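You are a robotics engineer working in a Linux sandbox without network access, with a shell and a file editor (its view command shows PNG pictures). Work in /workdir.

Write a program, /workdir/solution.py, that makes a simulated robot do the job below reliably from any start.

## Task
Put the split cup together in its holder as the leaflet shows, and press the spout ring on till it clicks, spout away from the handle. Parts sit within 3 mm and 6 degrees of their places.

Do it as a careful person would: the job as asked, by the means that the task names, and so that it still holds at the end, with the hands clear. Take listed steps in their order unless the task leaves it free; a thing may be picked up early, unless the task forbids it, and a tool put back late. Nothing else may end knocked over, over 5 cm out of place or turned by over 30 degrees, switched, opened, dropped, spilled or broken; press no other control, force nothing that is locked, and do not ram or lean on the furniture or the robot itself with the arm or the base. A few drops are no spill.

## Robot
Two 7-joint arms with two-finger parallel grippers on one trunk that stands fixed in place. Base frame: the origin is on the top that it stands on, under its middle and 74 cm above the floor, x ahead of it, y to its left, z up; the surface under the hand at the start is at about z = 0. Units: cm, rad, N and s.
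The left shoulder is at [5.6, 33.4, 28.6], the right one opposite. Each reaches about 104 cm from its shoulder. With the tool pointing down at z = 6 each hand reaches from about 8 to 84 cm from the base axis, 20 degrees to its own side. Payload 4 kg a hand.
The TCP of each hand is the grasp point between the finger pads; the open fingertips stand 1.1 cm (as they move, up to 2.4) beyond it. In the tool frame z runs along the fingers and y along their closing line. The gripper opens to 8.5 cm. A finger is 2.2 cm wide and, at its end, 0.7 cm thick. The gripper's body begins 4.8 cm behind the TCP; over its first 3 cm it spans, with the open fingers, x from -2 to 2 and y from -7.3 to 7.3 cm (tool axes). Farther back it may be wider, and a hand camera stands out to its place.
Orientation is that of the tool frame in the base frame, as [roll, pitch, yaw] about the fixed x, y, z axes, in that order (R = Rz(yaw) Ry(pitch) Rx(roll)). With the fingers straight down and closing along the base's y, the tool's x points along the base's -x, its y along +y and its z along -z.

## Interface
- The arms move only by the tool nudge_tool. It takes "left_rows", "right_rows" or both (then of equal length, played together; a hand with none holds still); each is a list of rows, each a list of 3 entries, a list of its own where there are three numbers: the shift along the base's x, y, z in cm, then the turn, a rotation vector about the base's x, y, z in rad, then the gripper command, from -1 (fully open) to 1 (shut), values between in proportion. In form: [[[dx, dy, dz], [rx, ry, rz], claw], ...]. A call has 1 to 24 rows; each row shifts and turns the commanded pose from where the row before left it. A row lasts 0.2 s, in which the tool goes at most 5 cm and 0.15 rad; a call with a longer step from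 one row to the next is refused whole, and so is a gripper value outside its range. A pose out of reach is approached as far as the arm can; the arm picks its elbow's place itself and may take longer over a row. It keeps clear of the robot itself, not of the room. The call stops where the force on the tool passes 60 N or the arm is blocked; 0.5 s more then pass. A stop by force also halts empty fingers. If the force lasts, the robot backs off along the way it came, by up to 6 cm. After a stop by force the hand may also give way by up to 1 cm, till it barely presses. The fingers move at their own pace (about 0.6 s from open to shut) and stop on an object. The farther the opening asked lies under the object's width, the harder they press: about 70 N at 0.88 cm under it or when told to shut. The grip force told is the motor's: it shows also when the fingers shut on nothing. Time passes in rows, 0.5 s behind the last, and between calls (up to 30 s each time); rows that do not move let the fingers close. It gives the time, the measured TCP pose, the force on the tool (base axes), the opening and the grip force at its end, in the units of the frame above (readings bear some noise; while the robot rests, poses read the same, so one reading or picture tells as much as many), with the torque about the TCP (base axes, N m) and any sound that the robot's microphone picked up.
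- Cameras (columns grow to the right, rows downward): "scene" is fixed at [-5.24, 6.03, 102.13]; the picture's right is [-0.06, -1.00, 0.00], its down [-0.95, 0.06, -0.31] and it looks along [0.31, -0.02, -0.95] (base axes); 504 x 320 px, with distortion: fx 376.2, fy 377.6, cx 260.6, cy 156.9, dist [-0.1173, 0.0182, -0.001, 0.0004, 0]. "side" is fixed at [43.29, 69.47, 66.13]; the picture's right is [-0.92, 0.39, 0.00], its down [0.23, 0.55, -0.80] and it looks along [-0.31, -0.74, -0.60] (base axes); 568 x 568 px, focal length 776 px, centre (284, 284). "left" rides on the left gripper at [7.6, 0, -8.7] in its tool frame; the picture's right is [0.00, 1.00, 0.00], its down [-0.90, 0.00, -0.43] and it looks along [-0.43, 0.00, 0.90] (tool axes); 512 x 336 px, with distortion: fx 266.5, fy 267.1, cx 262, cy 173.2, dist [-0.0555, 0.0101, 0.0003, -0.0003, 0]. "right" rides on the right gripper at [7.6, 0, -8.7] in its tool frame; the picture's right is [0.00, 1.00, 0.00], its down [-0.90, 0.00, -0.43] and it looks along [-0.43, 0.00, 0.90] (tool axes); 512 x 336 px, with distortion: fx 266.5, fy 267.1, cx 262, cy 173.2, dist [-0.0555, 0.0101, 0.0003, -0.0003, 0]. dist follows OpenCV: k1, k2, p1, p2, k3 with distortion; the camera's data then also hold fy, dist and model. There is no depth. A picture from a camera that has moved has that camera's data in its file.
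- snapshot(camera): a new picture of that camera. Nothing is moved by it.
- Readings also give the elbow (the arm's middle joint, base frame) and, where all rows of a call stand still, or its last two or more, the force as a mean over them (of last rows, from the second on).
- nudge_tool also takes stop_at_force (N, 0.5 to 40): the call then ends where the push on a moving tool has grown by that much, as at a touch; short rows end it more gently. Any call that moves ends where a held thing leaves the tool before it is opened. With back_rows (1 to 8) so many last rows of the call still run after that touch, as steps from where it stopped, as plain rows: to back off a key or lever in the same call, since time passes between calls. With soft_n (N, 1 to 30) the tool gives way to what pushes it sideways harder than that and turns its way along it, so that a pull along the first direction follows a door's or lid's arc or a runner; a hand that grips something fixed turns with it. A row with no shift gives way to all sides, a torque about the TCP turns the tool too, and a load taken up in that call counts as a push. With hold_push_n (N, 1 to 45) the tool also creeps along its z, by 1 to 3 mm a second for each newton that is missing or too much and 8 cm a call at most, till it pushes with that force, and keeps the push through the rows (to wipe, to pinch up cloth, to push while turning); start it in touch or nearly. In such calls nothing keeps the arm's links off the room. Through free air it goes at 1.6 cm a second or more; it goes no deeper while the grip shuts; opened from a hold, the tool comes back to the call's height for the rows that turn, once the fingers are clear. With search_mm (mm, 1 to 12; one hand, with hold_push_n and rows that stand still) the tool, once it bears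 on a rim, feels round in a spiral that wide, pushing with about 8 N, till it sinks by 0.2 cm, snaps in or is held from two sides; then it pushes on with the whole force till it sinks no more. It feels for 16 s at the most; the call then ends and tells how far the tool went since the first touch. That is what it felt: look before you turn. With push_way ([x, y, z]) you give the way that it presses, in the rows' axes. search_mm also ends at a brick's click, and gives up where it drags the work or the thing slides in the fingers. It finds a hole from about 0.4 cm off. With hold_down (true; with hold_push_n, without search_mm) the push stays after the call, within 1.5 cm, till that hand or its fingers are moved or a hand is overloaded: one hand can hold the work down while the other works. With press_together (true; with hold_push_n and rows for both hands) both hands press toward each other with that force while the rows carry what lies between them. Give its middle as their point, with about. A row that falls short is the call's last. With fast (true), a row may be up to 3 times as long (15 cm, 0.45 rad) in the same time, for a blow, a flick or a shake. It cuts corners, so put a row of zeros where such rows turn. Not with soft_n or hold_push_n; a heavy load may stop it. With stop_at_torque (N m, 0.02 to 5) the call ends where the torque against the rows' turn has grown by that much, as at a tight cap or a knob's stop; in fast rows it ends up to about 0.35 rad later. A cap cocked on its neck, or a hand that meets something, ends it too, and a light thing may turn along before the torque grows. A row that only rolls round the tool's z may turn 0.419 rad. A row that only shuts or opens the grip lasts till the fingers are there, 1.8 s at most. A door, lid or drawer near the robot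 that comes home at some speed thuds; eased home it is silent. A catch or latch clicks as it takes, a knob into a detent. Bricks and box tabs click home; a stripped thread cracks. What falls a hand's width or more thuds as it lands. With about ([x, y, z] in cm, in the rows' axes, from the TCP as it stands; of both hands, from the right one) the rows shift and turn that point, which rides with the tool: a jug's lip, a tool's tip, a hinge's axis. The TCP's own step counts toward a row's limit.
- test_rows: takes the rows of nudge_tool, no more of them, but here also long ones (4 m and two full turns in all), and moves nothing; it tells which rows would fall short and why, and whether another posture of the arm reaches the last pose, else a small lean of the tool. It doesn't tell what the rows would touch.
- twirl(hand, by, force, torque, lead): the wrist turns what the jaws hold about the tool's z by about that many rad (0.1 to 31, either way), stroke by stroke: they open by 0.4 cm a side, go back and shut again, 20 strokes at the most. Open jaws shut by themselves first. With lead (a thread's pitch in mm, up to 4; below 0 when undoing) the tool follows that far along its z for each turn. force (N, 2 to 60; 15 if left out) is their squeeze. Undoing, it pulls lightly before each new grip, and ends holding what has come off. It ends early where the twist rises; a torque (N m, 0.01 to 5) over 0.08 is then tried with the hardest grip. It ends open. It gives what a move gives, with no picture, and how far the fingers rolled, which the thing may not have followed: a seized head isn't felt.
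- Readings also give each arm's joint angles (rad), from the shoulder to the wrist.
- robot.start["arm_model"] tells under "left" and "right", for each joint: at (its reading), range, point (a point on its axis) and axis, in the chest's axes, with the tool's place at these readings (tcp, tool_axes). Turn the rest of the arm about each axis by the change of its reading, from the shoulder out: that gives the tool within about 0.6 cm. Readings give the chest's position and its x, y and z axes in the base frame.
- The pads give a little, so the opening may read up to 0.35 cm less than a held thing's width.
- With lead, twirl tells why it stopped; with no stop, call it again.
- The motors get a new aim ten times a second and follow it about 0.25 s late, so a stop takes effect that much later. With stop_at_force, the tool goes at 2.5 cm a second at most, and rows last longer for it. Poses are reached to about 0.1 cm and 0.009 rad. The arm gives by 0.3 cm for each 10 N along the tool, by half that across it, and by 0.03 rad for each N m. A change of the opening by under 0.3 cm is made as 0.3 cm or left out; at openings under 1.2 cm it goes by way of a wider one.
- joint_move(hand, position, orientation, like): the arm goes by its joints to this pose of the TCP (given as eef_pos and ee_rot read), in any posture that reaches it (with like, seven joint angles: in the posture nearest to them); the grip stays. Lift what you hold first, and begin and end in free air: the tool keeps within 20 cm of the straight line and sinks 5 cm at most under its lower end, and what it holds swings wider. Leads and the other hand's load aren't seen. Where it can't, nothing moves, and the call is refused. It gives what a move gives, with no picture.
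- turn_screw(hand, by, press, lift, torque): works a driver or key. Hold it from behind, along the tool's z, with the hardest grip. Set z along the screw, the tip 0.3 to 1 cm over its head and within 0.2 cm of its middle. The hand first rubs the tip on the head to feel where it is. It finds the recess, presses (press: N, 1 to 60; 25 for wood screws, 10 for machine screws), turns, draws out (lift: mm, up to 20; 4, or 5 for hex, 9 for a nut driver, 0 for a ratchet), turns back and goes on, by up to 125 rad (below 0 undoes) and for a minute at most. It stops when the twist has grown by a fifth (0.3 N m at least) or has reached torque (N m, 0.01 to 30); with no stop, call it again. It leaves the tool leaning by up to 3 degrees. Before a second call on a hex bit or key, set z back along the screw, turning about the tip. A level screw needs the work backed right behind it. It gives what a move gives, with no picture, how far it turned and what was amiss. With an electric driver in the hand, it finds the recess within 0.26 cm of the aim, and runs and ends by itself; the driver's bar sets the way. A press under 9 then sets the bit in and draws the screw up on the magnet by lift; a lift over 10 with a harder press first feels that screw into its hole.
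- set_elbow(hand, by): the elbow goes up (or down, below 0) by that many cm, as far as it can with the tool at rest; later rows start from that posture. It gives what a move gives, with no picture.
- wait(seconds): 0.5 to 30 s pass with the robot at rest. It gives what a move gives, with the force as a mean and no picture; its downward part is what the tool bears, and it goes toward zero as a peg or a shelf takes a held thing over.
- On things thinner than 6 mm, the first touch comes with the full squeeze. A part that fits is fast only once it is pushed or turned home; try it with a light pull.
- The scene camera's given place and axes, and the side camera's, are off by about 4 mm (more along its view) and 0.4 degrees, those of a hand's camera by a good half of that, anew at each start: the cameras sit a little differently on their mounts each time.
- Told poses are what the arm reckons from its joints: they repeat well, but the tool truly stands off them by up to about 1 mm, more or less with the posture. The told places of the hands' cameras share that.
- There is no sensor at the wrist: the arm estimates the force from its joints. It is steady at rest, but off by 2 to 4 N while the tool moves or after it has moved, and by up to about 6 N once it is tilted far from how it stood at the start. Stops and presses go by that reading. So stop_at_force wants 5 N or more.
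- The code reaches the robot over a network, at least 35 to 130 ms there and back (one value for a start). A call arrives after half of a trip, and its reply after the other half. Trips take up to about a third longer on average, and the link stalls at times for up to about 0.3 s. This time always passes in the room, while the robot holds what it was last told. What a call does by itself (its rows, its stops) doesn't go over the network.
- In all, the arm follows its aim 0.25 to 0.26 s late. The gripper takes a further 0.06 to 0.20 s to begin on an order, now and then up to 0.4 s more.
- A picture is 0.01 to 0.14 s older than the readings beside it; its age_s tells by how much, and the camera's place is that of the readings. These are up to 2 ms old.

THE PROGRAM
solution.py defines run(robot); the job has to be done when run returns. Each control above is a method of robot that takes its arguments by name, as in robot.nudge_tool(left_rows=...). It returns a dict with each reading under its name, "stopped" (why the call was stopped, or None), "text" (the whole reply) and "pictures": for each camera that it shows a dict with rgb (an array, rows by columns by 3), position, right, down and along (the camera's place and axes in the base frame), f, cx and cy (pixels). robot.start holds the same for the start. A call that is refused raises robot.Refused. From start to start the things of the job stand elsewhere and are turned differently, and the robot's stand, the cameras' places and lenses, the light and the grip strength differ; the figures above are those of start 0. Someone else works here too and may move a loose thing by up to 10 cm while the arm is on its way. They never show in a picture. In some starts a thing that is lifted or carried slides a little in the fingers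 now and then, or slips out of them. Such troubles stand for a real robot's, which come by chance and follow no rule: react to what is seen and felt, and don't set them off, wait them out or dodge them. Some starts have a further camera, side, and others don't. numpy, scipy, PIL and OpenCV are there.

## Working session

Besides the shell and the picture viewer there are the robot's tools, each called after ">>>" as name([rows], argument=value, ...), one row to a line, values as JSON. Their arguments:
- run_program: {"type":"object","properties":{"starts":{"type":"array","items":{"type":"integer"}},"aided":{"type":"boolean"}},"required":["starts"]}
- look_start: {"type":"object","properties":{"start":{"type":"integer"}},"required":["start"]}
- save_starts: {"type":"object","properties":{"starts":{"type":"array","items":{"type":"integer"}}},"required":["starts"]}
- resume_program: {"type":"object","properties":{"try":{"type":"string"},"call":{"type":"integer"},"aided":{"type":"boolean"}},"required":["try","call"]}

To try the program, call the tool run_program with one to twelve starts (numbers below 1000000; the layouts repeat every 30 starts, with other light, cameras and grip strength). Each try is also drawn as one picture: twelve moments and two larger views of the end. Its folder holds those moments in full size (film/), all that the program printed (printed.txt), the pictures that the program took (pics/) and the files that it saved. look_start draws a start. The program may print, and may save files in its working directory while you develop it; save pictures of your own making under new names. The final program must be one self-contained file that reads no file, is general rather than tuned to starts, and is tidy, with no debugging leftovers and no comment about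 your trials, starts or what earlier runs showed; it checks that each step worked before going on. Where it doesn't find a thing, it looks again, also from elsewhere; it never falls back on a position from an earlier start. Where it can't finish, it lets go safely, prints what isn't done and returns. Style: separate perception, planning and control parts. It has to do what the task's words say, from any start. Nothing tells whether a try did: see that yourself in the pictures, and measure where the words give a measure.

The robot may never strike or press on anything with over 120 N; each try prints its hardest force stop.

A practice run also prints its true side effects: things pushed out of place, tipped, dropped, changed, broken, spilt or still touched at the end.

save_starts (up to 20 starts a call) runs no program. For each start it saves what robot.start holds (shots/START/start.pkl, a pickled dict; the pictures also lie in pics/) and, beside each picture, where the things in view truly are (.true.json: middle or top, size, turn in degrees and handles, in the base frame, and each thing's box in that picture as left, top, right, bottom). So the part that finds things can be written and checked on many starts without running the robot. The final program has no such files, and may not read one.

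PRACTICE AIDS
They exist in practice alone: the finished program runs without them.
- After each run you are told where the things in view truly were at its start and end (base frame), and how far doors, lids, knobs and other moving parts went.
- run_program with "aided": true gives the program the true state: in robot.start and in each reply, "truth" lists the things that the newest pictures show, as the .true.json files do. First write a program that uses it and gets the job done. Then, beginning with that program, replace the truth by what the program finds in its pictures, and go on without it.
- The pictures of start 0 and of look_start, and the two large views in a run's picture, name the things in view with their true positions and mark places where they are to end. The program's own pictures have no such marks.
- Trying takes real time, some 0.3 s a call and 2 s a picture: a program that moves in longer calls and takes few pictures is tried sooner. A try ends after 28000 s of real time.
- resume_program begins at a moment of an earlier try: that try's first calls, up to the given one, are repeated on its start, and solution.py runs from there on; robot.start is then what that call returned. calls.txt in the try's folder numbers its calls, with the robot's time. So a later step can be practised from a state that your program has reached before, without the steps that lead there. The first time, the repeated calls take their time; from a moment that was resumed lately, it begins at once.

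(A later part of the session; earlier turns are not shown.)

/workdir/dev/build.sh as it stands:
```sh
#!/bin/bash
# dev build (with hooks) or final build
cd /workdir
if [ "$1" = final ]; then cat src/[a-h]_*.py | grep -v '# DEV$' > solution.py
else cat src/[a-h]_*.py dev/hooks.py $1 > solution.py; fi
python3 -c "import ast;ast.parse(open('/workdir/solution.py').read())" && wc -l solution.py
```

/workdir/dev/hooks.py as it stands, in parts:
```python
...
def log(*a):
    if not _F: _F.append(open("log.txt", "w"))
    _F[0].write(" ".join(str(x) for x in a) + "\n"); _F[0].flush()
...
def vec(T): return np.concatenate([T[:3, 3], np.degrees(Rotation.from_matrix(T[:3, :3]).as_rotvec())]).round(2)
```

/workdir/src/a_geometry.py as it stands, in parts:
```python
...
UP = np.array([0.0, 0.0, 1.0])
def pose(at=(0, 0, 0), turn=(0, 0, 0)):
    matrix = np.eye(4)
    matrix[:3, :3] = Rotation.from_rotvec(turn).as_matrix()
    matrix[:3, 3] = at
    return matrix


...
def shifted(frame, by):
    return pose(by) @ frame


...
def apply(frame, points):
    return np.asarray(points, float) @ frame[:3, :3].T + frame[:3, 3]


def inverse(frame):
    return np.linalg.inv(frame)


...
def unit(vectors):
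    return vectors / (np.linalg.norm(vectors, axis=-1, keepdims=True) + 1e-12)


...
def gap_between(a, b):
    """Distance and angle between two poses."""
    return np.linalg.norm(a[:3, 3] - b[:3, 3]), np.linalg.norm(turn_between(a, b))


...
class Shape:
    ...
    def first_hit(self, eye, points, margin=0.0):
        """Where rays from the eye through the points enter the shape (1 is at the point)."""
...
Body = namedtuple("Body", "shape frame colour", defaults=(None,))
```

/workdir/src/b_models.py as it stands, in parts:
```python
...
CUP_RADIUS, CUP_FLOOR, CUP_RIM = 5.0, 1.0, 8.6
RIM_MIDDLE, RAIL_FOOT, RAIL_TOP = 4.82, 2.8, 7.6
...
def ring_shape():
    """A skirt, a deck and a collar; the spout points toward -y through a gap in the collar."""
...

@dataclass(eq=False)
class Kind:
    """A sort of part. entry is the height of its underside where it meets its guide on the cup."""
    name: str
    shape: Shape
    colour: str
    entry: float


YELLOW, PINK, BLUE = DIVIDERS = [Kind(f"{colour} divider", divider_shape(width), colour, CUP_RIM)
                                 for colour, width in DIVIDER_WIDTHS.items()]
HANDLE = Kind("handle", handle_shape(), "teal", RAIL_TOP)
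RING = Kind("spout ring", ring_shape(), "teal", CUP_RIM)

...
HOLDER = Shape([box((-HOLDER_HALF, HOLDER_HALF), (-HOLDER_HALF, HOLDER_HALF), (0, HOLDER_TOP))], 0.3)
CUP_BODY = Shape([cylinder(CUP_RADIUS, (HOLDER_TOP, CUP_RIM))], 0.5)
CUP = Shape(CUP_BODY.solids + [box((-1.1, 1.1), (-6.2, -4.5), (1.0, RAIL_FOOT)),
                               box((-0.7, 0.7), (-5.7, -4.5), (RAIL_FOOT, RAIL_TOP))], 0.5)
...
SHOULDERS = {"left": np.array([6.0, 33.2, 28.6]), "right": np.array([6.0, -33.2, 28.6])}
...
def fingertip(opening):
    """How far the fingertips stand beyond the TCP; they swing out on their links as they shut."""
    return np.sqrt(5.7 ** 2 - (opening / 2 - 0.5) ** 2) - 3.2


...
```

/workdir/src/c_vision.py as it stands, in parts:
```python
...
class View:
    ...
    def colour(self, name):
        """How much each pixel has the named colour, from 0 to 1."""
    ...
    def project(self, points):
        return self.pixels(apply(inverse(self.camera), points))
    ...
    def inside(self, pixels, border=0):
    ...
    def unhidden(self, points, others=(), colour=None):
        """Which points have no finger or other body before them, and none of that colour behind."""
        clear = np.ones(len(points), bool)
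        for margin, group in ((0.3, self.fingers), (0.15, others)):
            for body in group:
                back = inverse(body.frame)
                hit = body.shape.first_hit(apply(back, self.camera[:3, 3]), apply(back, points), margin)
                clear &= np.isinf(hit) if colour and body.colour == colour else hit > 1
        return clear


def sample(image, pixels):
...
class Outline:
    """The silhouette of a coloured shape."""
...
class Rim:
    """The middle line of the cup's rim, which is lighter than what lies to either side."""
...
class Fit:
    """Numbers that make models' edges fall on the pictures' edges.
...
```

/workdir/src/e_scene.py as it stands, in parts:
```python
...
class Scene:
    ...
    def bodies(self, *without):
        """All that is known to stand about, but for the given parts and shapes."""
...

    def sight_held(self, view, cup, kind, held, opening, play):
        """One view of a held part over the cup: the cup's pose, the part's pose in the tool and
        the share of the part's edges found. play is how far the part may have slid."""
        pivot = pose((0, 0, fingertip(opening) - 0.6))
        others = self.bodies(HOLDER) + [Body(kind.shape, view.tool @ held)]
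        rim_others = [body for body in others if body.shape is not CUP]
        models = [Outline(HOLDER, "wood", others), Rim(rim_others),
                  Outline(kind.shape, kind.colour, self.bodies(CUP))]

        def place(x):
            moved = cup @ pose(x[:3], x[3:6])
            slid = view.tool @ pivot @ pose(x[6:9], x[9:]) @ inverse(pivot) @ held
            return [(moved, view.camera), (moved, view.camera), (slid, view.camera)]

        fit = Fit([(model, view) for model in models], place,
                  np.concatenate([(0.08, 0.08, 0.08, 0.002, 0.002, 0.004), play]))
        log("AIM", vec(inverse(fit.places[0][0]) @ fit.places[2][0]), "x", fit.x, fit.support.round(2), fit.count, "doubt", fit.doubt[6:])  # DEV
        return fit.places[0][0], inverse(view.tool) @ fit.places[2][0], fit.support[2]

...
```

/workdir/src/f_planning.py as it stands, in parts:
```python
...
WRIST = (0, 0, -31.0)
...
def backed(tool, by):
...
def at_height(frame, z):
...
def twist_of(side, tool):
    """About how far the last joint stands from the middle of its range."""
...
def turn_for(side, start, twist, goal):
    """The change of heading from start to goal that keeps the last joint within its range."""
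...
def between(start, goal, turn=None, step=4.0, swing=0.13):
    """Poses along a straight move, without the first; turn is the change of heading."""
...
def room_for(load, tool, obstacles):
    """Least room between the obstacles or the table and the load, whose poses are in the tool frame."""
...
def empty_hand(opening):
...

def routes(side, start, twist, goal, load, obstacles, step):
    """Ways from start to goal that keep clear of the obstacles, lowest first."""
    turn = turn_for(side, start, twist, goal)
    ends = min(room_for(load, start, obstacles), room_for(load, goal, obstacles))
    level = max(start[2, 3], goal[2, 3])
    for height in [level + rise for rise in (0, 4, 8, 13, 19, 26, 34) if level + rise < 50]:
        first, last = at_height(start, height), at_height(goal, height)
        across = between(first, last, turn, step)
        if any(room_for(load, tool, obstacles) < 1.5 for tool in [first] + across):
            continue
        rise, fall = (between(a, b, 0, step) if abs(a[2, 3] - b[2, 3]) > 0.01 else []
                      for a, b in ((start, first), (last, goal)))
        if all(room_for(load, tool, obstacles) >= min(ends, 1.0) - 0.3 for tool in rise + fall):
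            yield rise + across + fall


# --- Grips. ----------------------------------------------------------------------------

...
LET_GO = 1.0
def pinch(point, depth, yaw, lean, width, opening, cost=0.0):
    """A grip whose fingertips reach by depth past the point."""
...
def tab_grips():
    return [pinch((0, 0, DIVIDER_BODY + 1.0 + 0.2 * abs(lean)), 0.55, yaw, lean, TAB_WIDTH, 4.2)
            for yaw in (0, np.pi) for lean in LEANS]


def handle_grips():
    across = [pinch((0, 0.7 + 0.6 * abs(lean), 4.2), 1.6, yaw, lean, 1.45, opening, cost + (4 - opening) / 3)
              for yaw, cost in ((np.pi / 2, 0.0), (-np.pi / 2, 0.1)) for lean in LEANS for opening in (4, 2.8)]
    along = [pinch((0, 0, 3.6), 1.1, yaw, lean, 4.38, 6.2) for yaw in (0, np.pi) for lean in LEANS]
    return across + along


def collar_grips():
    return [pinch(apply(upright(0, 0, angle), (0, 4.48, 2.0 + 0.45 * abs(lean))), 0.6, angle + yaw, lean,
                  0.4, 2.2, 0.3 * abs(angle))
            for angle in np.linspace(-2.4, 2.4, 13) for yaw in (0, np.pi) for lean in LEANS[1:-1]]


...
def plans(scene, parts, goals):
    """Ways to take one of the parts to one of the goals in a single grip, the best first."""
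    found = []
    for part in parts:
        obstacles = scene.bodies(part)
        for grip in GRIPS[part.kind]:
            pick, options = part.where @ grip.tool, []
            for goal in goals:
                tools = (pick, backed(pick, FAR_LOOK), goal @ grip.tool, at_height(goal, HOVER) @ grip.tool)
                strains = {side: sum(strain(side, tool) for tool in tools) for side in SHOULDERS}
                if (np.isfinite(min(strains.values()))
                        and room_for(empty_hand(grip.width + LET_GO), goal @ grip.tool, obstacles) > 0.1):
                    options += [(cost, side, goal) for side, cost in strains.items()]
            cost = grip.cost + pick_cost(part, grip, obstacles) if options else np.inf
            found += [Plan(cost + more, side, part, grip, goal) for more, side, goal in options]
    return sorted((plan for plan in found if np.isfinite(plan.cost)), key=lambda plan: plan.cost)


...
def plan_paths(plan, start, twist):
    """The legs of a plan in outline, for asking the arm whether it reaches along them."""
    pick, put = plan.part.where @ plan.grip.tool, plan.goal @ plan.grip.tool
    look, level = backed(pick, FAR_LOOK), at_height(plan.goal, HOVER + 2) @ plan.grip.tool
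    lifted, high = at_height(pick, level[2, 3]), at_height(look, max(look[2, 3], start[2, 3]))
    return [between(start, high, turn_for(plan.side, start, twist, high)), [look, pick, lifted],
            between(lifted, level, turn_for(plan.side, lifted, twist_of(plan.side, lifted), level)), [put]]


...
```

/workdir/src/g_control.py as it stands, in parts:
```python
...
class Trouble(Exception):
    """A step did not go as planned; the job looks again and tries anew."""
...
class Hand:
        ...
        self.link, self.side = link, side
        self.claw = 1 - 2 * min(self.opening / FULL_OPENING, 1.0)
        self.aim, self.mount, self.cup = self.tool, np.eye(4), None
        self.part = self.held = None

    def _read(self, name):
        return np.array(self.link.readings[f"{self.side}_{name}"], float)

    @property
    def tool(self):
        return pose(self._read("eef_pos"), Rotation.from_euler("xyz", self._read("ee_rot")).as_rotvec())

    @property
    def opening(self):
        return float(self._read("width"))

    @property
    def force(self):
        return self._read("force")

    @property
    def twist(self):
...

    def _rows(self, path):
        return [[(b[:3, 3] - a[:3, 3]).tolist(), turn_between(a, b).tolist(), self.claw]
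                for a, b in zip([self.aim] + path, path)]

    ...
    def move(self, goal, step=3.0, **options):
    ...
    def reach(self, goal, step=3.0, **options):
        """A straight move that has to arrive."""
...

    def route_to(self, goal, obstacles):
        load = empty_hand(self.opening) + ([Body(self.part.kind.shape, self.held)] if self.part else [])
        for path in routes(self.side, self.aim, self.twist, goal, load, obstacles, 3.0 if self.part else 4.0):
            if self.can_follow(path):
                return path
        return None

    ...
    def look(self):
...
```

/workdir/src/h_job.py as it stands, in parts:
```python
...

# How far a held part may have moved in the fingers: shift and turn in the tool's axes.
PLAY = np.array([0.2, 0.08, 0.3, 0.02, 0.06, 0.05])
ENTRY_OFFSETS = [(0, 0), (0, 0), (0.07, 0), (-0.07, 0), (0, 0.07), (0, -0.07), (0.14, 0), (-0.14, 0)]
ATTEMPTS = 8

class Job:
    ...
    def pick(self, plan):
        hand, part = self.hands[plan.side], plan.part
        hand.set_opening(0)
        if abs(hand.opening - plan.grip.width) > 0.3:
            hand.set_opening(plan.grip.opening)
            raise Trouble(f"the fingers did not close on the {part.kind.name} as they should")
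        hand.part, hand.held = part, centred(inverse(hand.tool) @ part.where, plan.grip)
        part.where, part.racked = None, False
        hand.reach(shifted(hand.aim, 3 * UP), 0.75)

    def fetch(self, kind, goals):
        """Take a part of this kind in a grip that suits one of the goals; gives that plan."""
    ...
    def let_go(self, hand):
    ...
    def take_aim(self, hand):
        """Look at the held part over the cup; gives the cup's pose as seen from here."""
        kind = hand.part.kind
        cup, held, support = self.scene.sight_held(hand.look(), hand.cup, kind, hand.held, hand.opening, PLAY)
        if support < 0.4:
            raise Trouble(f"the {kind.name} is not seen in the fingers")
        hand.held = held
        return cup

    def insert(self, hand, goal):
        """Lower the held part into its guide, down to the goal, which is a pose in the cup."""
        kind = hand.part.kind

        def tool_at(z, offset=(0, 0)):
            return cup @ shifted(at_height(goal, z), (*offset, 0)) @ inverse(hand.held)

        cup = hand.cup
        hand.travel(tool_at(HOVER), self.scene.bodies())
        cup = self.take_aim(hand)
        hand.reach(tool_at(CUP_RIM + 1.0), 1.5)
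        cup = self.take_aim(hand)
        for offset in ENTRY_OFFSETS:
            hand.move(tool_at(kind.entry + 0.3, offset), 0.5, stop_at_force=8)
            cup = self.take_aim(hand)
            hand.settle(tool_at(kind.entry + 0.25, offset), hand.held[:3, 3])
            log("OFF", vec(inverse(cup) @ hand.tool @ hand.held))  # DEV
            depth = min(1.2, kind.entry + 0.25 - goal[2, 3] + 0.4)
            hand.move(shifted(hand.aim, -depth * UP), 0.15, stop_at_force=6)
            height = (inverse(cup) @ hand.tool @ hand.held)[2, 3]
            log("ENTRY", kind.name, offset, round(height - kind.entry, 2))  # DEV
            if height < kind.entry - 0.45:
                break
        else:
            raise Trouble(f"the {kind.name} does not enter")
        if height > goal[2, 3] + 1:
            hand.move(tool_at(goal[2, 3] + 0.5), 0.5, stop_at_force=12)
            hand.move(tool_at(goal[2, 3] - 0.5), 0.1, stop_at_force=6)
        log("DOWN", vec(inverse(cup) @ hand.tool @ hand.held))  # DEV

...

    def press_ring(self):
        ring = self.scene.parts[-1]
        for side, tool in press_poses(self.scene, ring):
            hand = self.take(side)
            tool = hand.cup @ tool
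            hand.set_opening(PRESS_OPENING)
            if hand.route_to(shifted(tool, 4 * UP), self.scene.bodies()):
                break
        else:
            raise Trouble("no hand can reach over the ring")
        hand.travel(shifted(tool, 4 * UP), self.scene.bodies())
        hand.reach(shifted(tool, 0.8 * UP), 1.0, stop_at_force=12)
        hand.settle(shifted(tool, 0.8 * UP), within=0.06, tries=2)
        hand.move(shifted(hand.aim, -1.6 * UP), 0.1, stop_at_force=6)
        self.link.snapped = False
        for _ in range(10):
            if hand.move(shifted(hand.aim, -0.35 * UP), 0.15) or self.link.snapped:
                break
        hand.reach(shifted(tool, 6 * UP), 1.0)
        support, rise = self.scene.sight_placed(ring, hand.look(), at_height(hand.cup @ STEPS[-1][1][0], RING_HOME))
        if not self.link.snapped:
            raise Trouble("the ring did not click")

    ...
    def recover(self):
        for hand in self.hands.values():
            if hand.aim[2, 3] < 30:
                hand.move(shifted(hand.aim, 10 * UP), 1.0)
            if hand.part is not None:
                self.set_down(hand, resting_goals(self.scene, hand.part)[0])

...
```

```bash
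cd /workdir && grep -n "PLAN.*handle" -A60 runs/012_start2/log.txt | cut -c1-250 | head -90; cat runs/012_start2/printed.txt
```

```text
494:PLAN right 2.25 handle [  8.07   2.03  -0.02   0.02   0.   176.54] grip [ -0.45   0.     4.65 176.41  -0.    35.76] 6.2
495-   #401 t613.3 right n1 d[0. 0. 0.] g-0.46  -> [17.01, 4.86, 17.39] [3.133, 0.003, 3.126] F[-1.6, -1.2, -0.2] T[-0.07, -0.15, -0.14] w6.29 j7 1.119 
496-   #403 t615.0 right n5 d[-4.66 -3.12 -3.56] g-0.46  -> [12.39, 1.76, 13.78] [-3.142, -0.403, 3.077] F[0.6, 0.8, -1.3] T[-0.33, 0.12, 0.19] w6.29 j7 1.258 
497-   #404 snapshot {'camera': 'right'} pic 454
498-FOLLOW handle [0.88, 0.88] [  8.19   2.08   0.01  -0.01  -0.   176.72] was [  8.07   2.03  -0.02   0.02   0.   176.54]
499-   #405 t619.1 right n7 d[-2.41  0.2  -5.96] g-0.46 {'stop_at_force': 12} -> [9.95, 1.95, 7.9] [-3.14, -0.401, 3.086] F[0.6, 0.3, -1.4] T[-0.1, 0.26, 0.1] w6.29 j7 1.161 
500-   #406 snapshot {'camera': 'right'} pic 457
501-FOLLOW handle [0.9] [  8.15   2.04   0.01  -0.01  -0.   176.76] was [  8.19   2.08   0.01  -0.01  -0.   176.72]
502-   #407 t621.6 right n4 d[-1.4   0.04 -3.22] g-0.46 {'stop_at_force': 12} -> [8.62, 2.03, 4.64] [-3.139, -0.4, 3.086] F[0.0, 0.2, -1.1] T[-0.22, 0.08, 0.2] w6.29 j7 1.105 
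503-   #408 t623.2 right n1 d[0. 0. 0.] g1.00  -> [8.62, 2.04, 4.64] [-3.139, -0.4, 3.086] F[-0.4, 0.1, -1.0] T[-0.24, 0.02, 0.21] w4.39 j7 1.105 
504-   #409 t624.6 right n4 d[0. 0. 3.] g1.00  -> [8.61, 2.0, 7.62] [-3.139, -0.4, 3.086] F[-0.1, -0.5, -1.7] T[-0.09, 0.24, -0.15] w4.39 j7 1.126 
505-TROUBLE the right hand has no way to [ 37.8 -27.6   8.6]
506-   #410 t627.4 right n10 d[ 0.  0. 10.] g1.00  -> [8.61, 2.03, 17.68] [-3.139, -0.4, 3.086] F[1.0, 0.0, -1.8] T[-0.28, 0.25, 0.05] w4.39 j7 1.189 
507-   #411 test right hand would fall short: row 14 (row 14: joint 4 at its end (1 is at the shoulder); short by 4.3 cm and 0.0 rad; no clear posture reaches the last pose from here; it does with the tool turned by [
508-   #412 test right hand would fall short: row 16 (row 16: joint 4 at its end (1 is at the shoulder); short by 3.3 cm and 0.0 rad; no clear posture reaches the last pose from here; it does with the tool turned by [
509-   #413 test right hand would fall short: row 17 (row 17: joint 4 at its end (1 is at the shoulder); short by 2.9 cm and 0.0 rad; no clear posture reaches the last pose from here; it does with the tool turned by [
510-   #414 test right hand would fall short: row 19 (row 19: joint 4 at its end (1 is at the shoulder); short by 2.9 cm and 0.0 rad; no clear posture reaches the last pose from here; it does with the tool turned by [
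511-   #415 test right hand would fall short: row 21 (row 21: joint 4 at its end (1 is at the shoulder); short by 2.9 cm and 0.0 rad; no clear posture reaches the last pose from here; it does with the tool turned by [
512-   #416 test right hand would fall short: row 23 (row 23: joint 4 at its end (1 is at the shoulder); short by 3.0 cm and 0.0 rad; no clear posture reaches the last pose from here; it does with the tool turned by [
513-TROUBLE the right hand has no way to [ 37.5 -28.    8.6]
514-   #417 t630.6 right n10 d[ 0.  0. 10.] g1.00  -> [8.63, 1.99, 27.62] [-3.139, -0.4, 3.086] F[0.2, -0.1, -1.2] T[-0.21, 0.14, 0.04] w4.39 j7 1.211 
515-   #418 test right hand would fall short: row 16 (row 16: joint 4 at its end (1 is at the shoulder); short by 2.8 cm and 0.0 rad; no clear posture reaches the last pose from here; it does with the tool turned by [
516-   #419 test right hand would fall short: row 17 (row 17: joint 4 at its end (1 is at the shoulder); short by 3.0 cm and 0.0 rad; no clear posture reaches the last pose from here; it does with the tool turned by [
517-   #420 test right hand would fall short: row 19 (row 19: joint 4 at its end (1 is at the shoulder); short by 2.8 cm and 0.0 rad; no clear posture reaches the last pose from here; it does with the tool turned by [
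518-   #421 test right hand would fall short: row 20 (row 20: joint 4 at its end (1 is at the shoulder); short by 3.0 cm and 0.0 rad; no clear posture reaches the last pose from here; it does with the tool turned by [
519-   #422 test right hand would fall short: row 22 (row 22: joint 4 at its end (1 is at the shoulder); short by 3.0 cm and 0.0 rad; no clear posture reaches the last pose from here; it does with the tool turned by [
520-TROUBLE the right hand has no way to [ 37.5 -28.    8.6]
521-   #423 t633.8 right n10 d[ 0.  0. 10.] g1.00  -> [8.55, 1.96, 37.68] [-3.139, -0.4, 3.086] F[0.5, 0.2, -2.0] T[-0.2, 0.14, 0.04] w4.39 j7 1.22 
522-   #424 test right hand would fall short: row 17 (row 17: joint 4 at its end (1 is at the shoulder); short by 3.0 cm and 0.0 rad; no clear posture reaches the last pose from here; it does with the tool turned by [
523-   #425 test right hand would fall short: row 19 (row 19: joint 4 at its end (1 is at the shoulder); short by 2.9 cm and 0.0 rad; no clear posture reaches the last pose from here; it does with the tool turned by [
524-   #426 test right hand would fall short: row 20 (row 20: joint 4 at its end (1 is at the shoulder); short by 3.0 cm and 0.0 rad; no clear posture reaches the last pose from here; it does with the tool turned by [
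525-TROUBLE the right hand has no way to [ 37.5 -28.    8.6]
handle: the right hand has no way to [ 37.8 -27.6   8.6]
handle: the right hand has no way to [ 37.5 -28.    8.6]
handle: the right hand has no way to [ 37.5 -28.    8.6]
handle: the right hand has no way to [ 37.5 -28.    8.6]
Not done: the handle is not in
```

```bash
cd /workdir && for r in 011_start0 011_start2 012_start0 012_start2 012_start3 012_start7; do echo $r; python3 - <<E
import re
k=None
for l in open('runs/$r/log.txt'):
    if l.startswith('PLAN'): k=' '.join(l.split()[3:5]); n=0
    if l.startswith('AIM'):
        x=[float(v) for v in re.search(r'x \[(.*?)\]',l).group(1).split()]; n+=1
        if max(abs(v) for v in x[6:9])>0.22 or max(abs(v) for v in x[9:])>0.05: print('  ',k,n,x[6:],re.search(r'\] (\[.*?\]) \[',l[l.index('x ['):]).group(1))
E
done
```

```text
011_start0
011_start2
012_start0
   yellow divider 1 [0.106, 0.052, 0.423, -0.0, 0.003, -0.009] [0.88 0.78 0.87]
   yellow divider 4 [-0.015, -0.036, 0.404, 0.003, 0.005, 0.001] [0.9  0.64 0.87]
   pink divider 1 [-0.049, 0.025, 0.564, -0.005, 0.008, -0.002] [0.79 0.72 0.89]
012_start2
   pink divider 4 [0.085, 0.023, 1.029, 0.012, 0.002, 0.007] [1.   0.68 0.91]
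012_start3
   blue divider 1 [-0.066, 0.075, 0.592, 0.003, 0.0, -0.004] [0.99 0.33 0.94]
   blue divider 1 [-0.086, 0.059, 0.648, -0.001, -0.001, -0.014] [0.98 0.97 0.91]
012_start7
   blue divider 1 [-0.228, 0.031, 0.078, -0.003, 0.004, -0.004] [0.99 0.72 0.91]
   blue divider 4 [0.079, -0.014, -0.004, 0.003, -0.091, 0.001] [1.   0.93 0.99]
```

```bash
cd /workdir && cp -r src dev/src_v1 && python3 - <<'E'
import re
def sub(f,a,b,n=1):
    s=open(f).read(); assert s.count(a)>=1,(f,a); open(f,'w').write(s.replace(a,b) if n==0 else s.replace(a,b,n))

# models
sub('src/b_models.py','''    """A sort of part. entry is the height of its underside where it meets its guide on the cup."""
    name: str
    shape: Shape
    colour: str
    entry: float
''','''    """A sort of part. Its underside meets the cup at the height entry; below guided it is in its guide."""
    name: str
    shape: Shape
    colour: str
    entry: float
    guided: float
''')
sub('src/b_models.py','colour, CUP_RIM)\n','colour, CUP_RIM, 7.55)\n')
sub('src/b_models.py','"teal", RAIL_TOP)','"teal", RAIL_TOP, 7.0)')
sub('src/b_models.py','ring_shape(), "teal", CUP_RIM)','ring_shape(), "teal", CUP_RIM, 8.2)')

# vision
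sub('src/c_vision.py','''        """Which points have no finger or other body before them, and none of that colour behind."""
        clear = np.ones(len(points), bool)
        for margin, group in ((0.3, self.fingers), (0.15, others)):
            for body in group:
                back = inverse(body.frame)
                hit = body.shape.first_hit(apply(back, self.camera[:3, 3]), apply(back, points), margin)
                clear &= np.isinf(hit) if colour and body.colour == colour else hit > 1
        return clear
''','''        """Which points have no finger or other body before them, and not that colour right behind."""
        nearest, blends = np.full(len(points), np.inf), np.zeros(len(points), bool)
        for margin, group in ((0.3, self.fingers), (0.15, others)):
            for body in group:
                back = inverse(body.frame)
                hit = body.shape.first_hit(apply(back, self.camera[:3, 3]), apply(back, points), margin)
                blends[hit < nearest] = colour is not None and body.colour == colour
                nearest = np.minimum(nearest, hit)
        return (nearest > 1) & ~blends

    def shows(self, body, others):
        """The share of a body's visible edges that have its colour just inside them."""
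        shape = body.shape
        points = apply(body.frame, shape.points - 0.17 * unit(shape.normals_a + shape.normals_b))
        pixels = self.project(points)
        pixels = pixels[self.inside(pixels) & self.unhidden(points, others)]
        return sample(self.colour(body.colour), pixels[None]).mean() if len(pixels) > 8 else 0.0
''')

# scene
s=open('src/e_scene.py').read()
s=s[:s.index('    def sight_held')]+'''    def sight_held(self, view, cup, kind, held, opening):
        """One view of a held part over the cup: the cup's pose, the part's pose in the tool, and
        the shares of the holder's and the part's edges that were found."""
        pivot = pose((0, 0, fingertip(opening) - 0.6))
        others = self.bodies(HOLDER) + [Body(kind.shape, view.tool @ held)]
        rim_others = [body for body in others if body.shape is not CUP]
        models = [Outline(HOLDER, "wood", others), Rim(rim_others),
                  Outline(kind.shape, kind.colour, self.bodies(CUP))]

        def place(x):
            moved = cup @ pose(x[:3], x[3:6])
            slid = view.tool @ pivot @ pose(x[6:9], x[9:]) @ inverse(pivot) @ held
            return [(moved, view.camera), (moved, view.camera), (slid, view.camera)]

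        fits = []
        for slide in (0, 0.7, 1.4):
            start = np.concatenate([np.zeros(6), -slide * view.tool[2, :3], np.zeros(3)])
            fits.append(Fit([(model, view) for model in models], place, CUP_PLAY + GRIP_PLAY, start=start))
            if fits[-1].support[2] > 0.8:
                break
        fit = max(fits, key=lambda fit: fit.support[2])
        log("AIM", vec(inverse(fit.places[0][0]) @ fit.places[2][0]), "x", fit.x, fit.support.round(2), fit.count, len(fits))  # DEV
        return fit.places[0][0], inverse(view.tool) @ fit.places[2][0], fit.support[0], fit.support[2]

    def sight_placed(self, part, view, frame):
        """Whether the view shows a part at this pose on the cup."""
        others = self.bodies(part, CUP) + [Body(CUP_BODY, self.cup)]
        share = view.shows(Body(part.kind.shape, frame, part.kind.colour), others)
        log("PLACED", part.kind.name, round(share, 2))  # DEV
        return share > 0.55
'''
s=s.replace('''@dataclass(eq=False)
class Part:''','''# How far the cup may seem to shift and turn between views, and a part in the tool's axes.
CUP_PLAY = (0.08, 0.08, 0.08, 0.002, 0.002, 0.004)
GRIP_PLAY = (0.2, 0.08, 0.5, 0.02, 0.06, 0.05)


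@dataclass(eq=False)
class Part:''')
open('src/e_scene.py','w').write(s)

# planning
s=open('src/f_planning.py').read()
a=s.index('def routes('); b=s.index('# --- Grips.')
s=s[:a]+'''def round_shoulder(side, path, step):
    """The path, bent outward where it would bring the wrist too near its shoulder."""
    offsets = np.array([apply(tool, WRIST) for tool in path]) - SHOULDERS[side]
    least = min(29.0, *np.linalg.norm(offsets[[0, -1]], axis=1))
    lacks = np.sqrt(np.maximum(least ** 2 - offsets[:, 2] ** 2, 0)) - np.linalg.norm(offsets[:, :2], axis=1)
    bent = [shifted(tool, max(lack, 0) * way) for tool, lack, way in zip(path, lacks, unit(offsets * (1, 1, 0)))]
    return [tool for a, b in zip(bent, bent[1:]) for tool in between(a, b, step=step + 0.9, swing=0.145)]


def routes(side, start, twist, goal, load, obstacles, step):
    """Ways from start to goal that keep clear of the obstacles, lowest first."""
    turn = turn_for(side, start, twist, goal)
    ends = min(room_for(load, start, obstacles), room_for(load, goal, obstacles))
    level = max(start[2, 3], goal[2, 3])
    for height in [level + rise for rise in (0, 4, 8, 13, 19, 26, 34) if level + rise < 50]:
        first, last = at_height(start, height), at_height(goal, height)
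        across = round_shoulder(side, [first] + between(first, last, turn, step), step)
        if any(room_for(load, tool, obstacles) < 1.5 for tool in [first] + across):
            continue
        rise, fall = (between(a, b, 0, step) if abs(a[2, 3] - b[2, 3]) > 0.01 else []
                      for a, b in ((start, first), (last, goal)))
        if all(room_for(load, tool, obstacles) >= min(ends, 1.0) - 0.3 for tool in rise + fall):
            yield rise + across + fall


def way_out(start, load, obstacles, length):
    """Where to go from a tight place: straight up, unless back along the fingers is clearer."""
    ends = shifted(start, length * UP), backed(start, length)
    up, back = (min(room_for(load, tool, obstacles) for tool in between(start, end, 0, 1.0)[2:]) for end in ends)
    return ends[1] if up < min(back, 1.0) - 0.1 and back > 0.2 else ends[0]


'''+s[b:]
s=s.replace('DIVIDER_BODY + 1.0 + 0.2 * abs(lean)','DIVIDER_BODY + 0.75 + 0.4 * abs(lean)')
s=s.replace('4.2), 1.6, yaw, lean, 1.45, opening, cost + (4 - opening) / 3)','4.2), 2.4 - abs(lean), yaw, lean, 1.45, opening,\n                    cost + (4 - opening) / 3)')
s=s.replace('pinch((0, 0, 3.6), 1.1, yaw','pinch((0, 0, 3.6), 1.6 - 0.6 * abs(lean), yaw')
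s=s.replace('2.0 + 0.45 * abs(lean)','1.8 + 0.7 * abs(lean)')
s=s.replace('''                if (np.isfinite(min(strains.values()))
                        and room_for(empty_hand(grip.width + LET_GO), goal @ grip.tool, obstacles) > 0.1):''','''                if np.isfinite(min(strains.values())) and room_for(
                        empty_hand(grip.width + LET_GO), shifted(goal @ grip.tool, 0.3 * UP), obstacles) > 0.1:''')
s=s.replace('''    return [between(start, high, turn_for(plan.side, start, twist, high)), [look, pick, lifted],
            between(lifted, level, turn_for(plan.side, lifted, twist_of(plan.side, lifted), level)), [put]]''','''
    def across(a, twist, b):
        return round_shoulder(plan.side, [a] + between(a, b, turn_for(plan.side, a, twist, b)), 4.0)

    return [across(start, twist, high), [look, pick, lifted],
            across(lifted, twist_of(plan.side, lifted), level), [put]]''')
open('src/f_planning.py','w').write(s)

# control
sub('src/g_control.py','''    def route_to(self, goal, obstacles):
        load = empty_hand(self.opening) + ([Body(self.part.kind.shape, self.held)] if self.part else [])
        for path in routes(self.side, self.aim, self.twist, goal, load, obstacles, 3.0 if self.part else 4.0):''','''    def withdraw(self, length, obstacles):
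        self.reach(way_out(self.aim, self.load, obstacles, length), 1.0)

    def route_to(self, goal, obstacles):
        for path in routes(self.side, self.aim, self.twist, goal, self.load, obstacles, 3.0 if self.part else 4.0):''')
sub('src/g_control.py','''    def _rows(self, path):''','''    @property
    def load(self):
        """The hand and what it holds, in the tool frame."""
        return empty_hand(self.opening) + ([Body(self.part.kind.shape, self.held)] if self.part else [])

    def _rows(self, path):''')

# job
s=open('src/h_job.py').read()
a=s.index('# How far a held part may have'); b=s.index('ATTEMPTS = 8')
s=s[:a]+'''# Where to try a part that does not go into its guide, beside the place that the pictures give.
ENTRY_OFFSETS = [(0, 0), (0, 0), (0.15, 0), (-0.15, 0), (0, 0.15), (0, -0.15), (0.15, 0.15), (-0.15, -0.15),
                 (0.15, -0.15), (-0.15, 0.15), (0.3, 0), (-0.3, 0), (0, 0.3), (0, -0.3)]
'''+s[b:]
s=s.replace('''        part.where, part.racked = None, False
        hand.reach(shifted(hand.aim, 3 * UP), 0.75)
''','''        if part.racked:
            hand.reach(shifted(hand.aim, 3 * UP), 0.75)
        part.where, part.racked = None, False
        hand.withdraw(7, self.scene.bodies())
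''')
s=s.replace('''        cup, held, support = self.scene.sight_held(hand.look(), hand.cup, kind, hand.held, hand.opening, PLAY)
        if support < 0.4:
''','''        cup, held, cup_seen, part_seen = self.scene.sight_held(hand.look(), hand.cup, kind, hand.held, hand.opening)
        if cup_seen < 0.3:
            raise Trouble("the holder is not where it was")
        if part_seen < 0.4:
''')
a=s.index('            depth = min(1.2'); b=s.index('    def press_ring')
s=s[:a]+'''            hand.move(shifted(hand.aim, (kind.guided - 0.35 - kind.entry - 0.25) * UP), 0.12, stop_at_force=8)
            height = (inverse(cup) @ hand.tool @ hand.held)[2, 3]
            log("ENTRY", kind.name, offset, round(height, 2), "in" if height < kind.guided else "BLOCK")  # DEV
            if height < kind.guided:
                break
        else:
            raise Trouble(f"the {kind.name} does not enter")
        if height > goal[2, 3] + 1:
            hand.move(tool_at(goal[2, 3] + 0.7, np.divide(offset, 2)), 0.5, stop_at_force=12)
            hand.move(tool_at(goal[2, 3] - 0.5, np.divide(offset, 2)), 0.1, stop_at_force=7)
        log("DOWN", vec(inverse(cup) @ hand.tool @ hand.held))  # DEV

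    def place(self, kind, goals):
        plan = self.fetch(kind, [self.scene.cup @ goal for goal in goals])
        hand, part = self.hands[plan.side], plan.part
        goal = min(goals, key=lambda goal: gap_between(self.scene.cup @ goal, plan.goal)[1])
        self.insert(hand, goal)
        self.let_go(hand)
        if not self.scene.sight_placed(part, hand.look(), hand.cup @ goal):
            log("NOTSEEN")  # DEV
        part.where, part.placed = self.scene.cup @ goal, True

'''+s[b:]
s=s.replace('''        support, rise = self.scene.sight_placed(ring''','''        self.scene.sight_placed(ring''')
s=s.replace('''                hand.move(shifted(hand.aim, 10 * UP), 1.0)
''','''                hand.withdraw(10, self.scene.bodies())
''')
open('src/h_job.py','w').write(s)
E
dev/build.sh; cd dev; python3 t9.py 0 2 4 11 12 13 5 20 2>&1 | tail -12
```

```text
1492 solution.py
0 l0.0/l0.0(42) r0.0/l0.0(82) l0.0/l0.0(39) r0.0/l0.0(94) r0.0/l0.0(47) r0.0/l0.0(10) l0.2/l0.0(72) 3.7
2 r0.0/l0.0(39) r0.0/l0.0(81) r0.0/l0.0(40) r0.0/l0.0(86) r0.0/l0.0(37) NONE l0.2/l0.0(113) 3.8
4 r0.0/l0.0(33) r0.0/l0.0(65) l0.0/l0.0(34) r0.0/l0.0(60) r0.0/l0.0(27) NONE r0.2/l0.0(70) 3.1
11 l0.2/l0.2(31) l0.0/l0.0(57) l0.2/l0.2(27) r0.3/l0.2(56) r0.4/l0.2(23) l2.0/l0.4(10) r0.2/l0.0(110) 3.2
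12 r0.0/l0.0(29) r0.0/l0.0(58) r0.0/l0.0(32) r0.2/l0.2(36) r0.0/l0.0(24) l3.6/l0.4(3) l0.2/l0.0(78) 3.7
13 r0.0/l0.0(34) r0.0/l0.0(60) r0.0/l0.0(30) r0.1/l0.0(44) r0.2/l0.2(24) NONE l0.2/l0.0(107) 2.9
5 r0.0/l0.0(40) r0.0/l0.0(74) l0.0/l0.0(34) r0.0/l0.0(76) r0.0/l0.0(38) r2.1/l0.0(22) l0.2/l0.0(80) 3.4
20 r0.0/l0.0(34) r0.0/l0.0(71) l0.0/l0.0(31) r0.0/l0.0(64) r0.0/l0.0(32) r0.3/l0.0(18) r0.2/l0.0(110) 3.6
```

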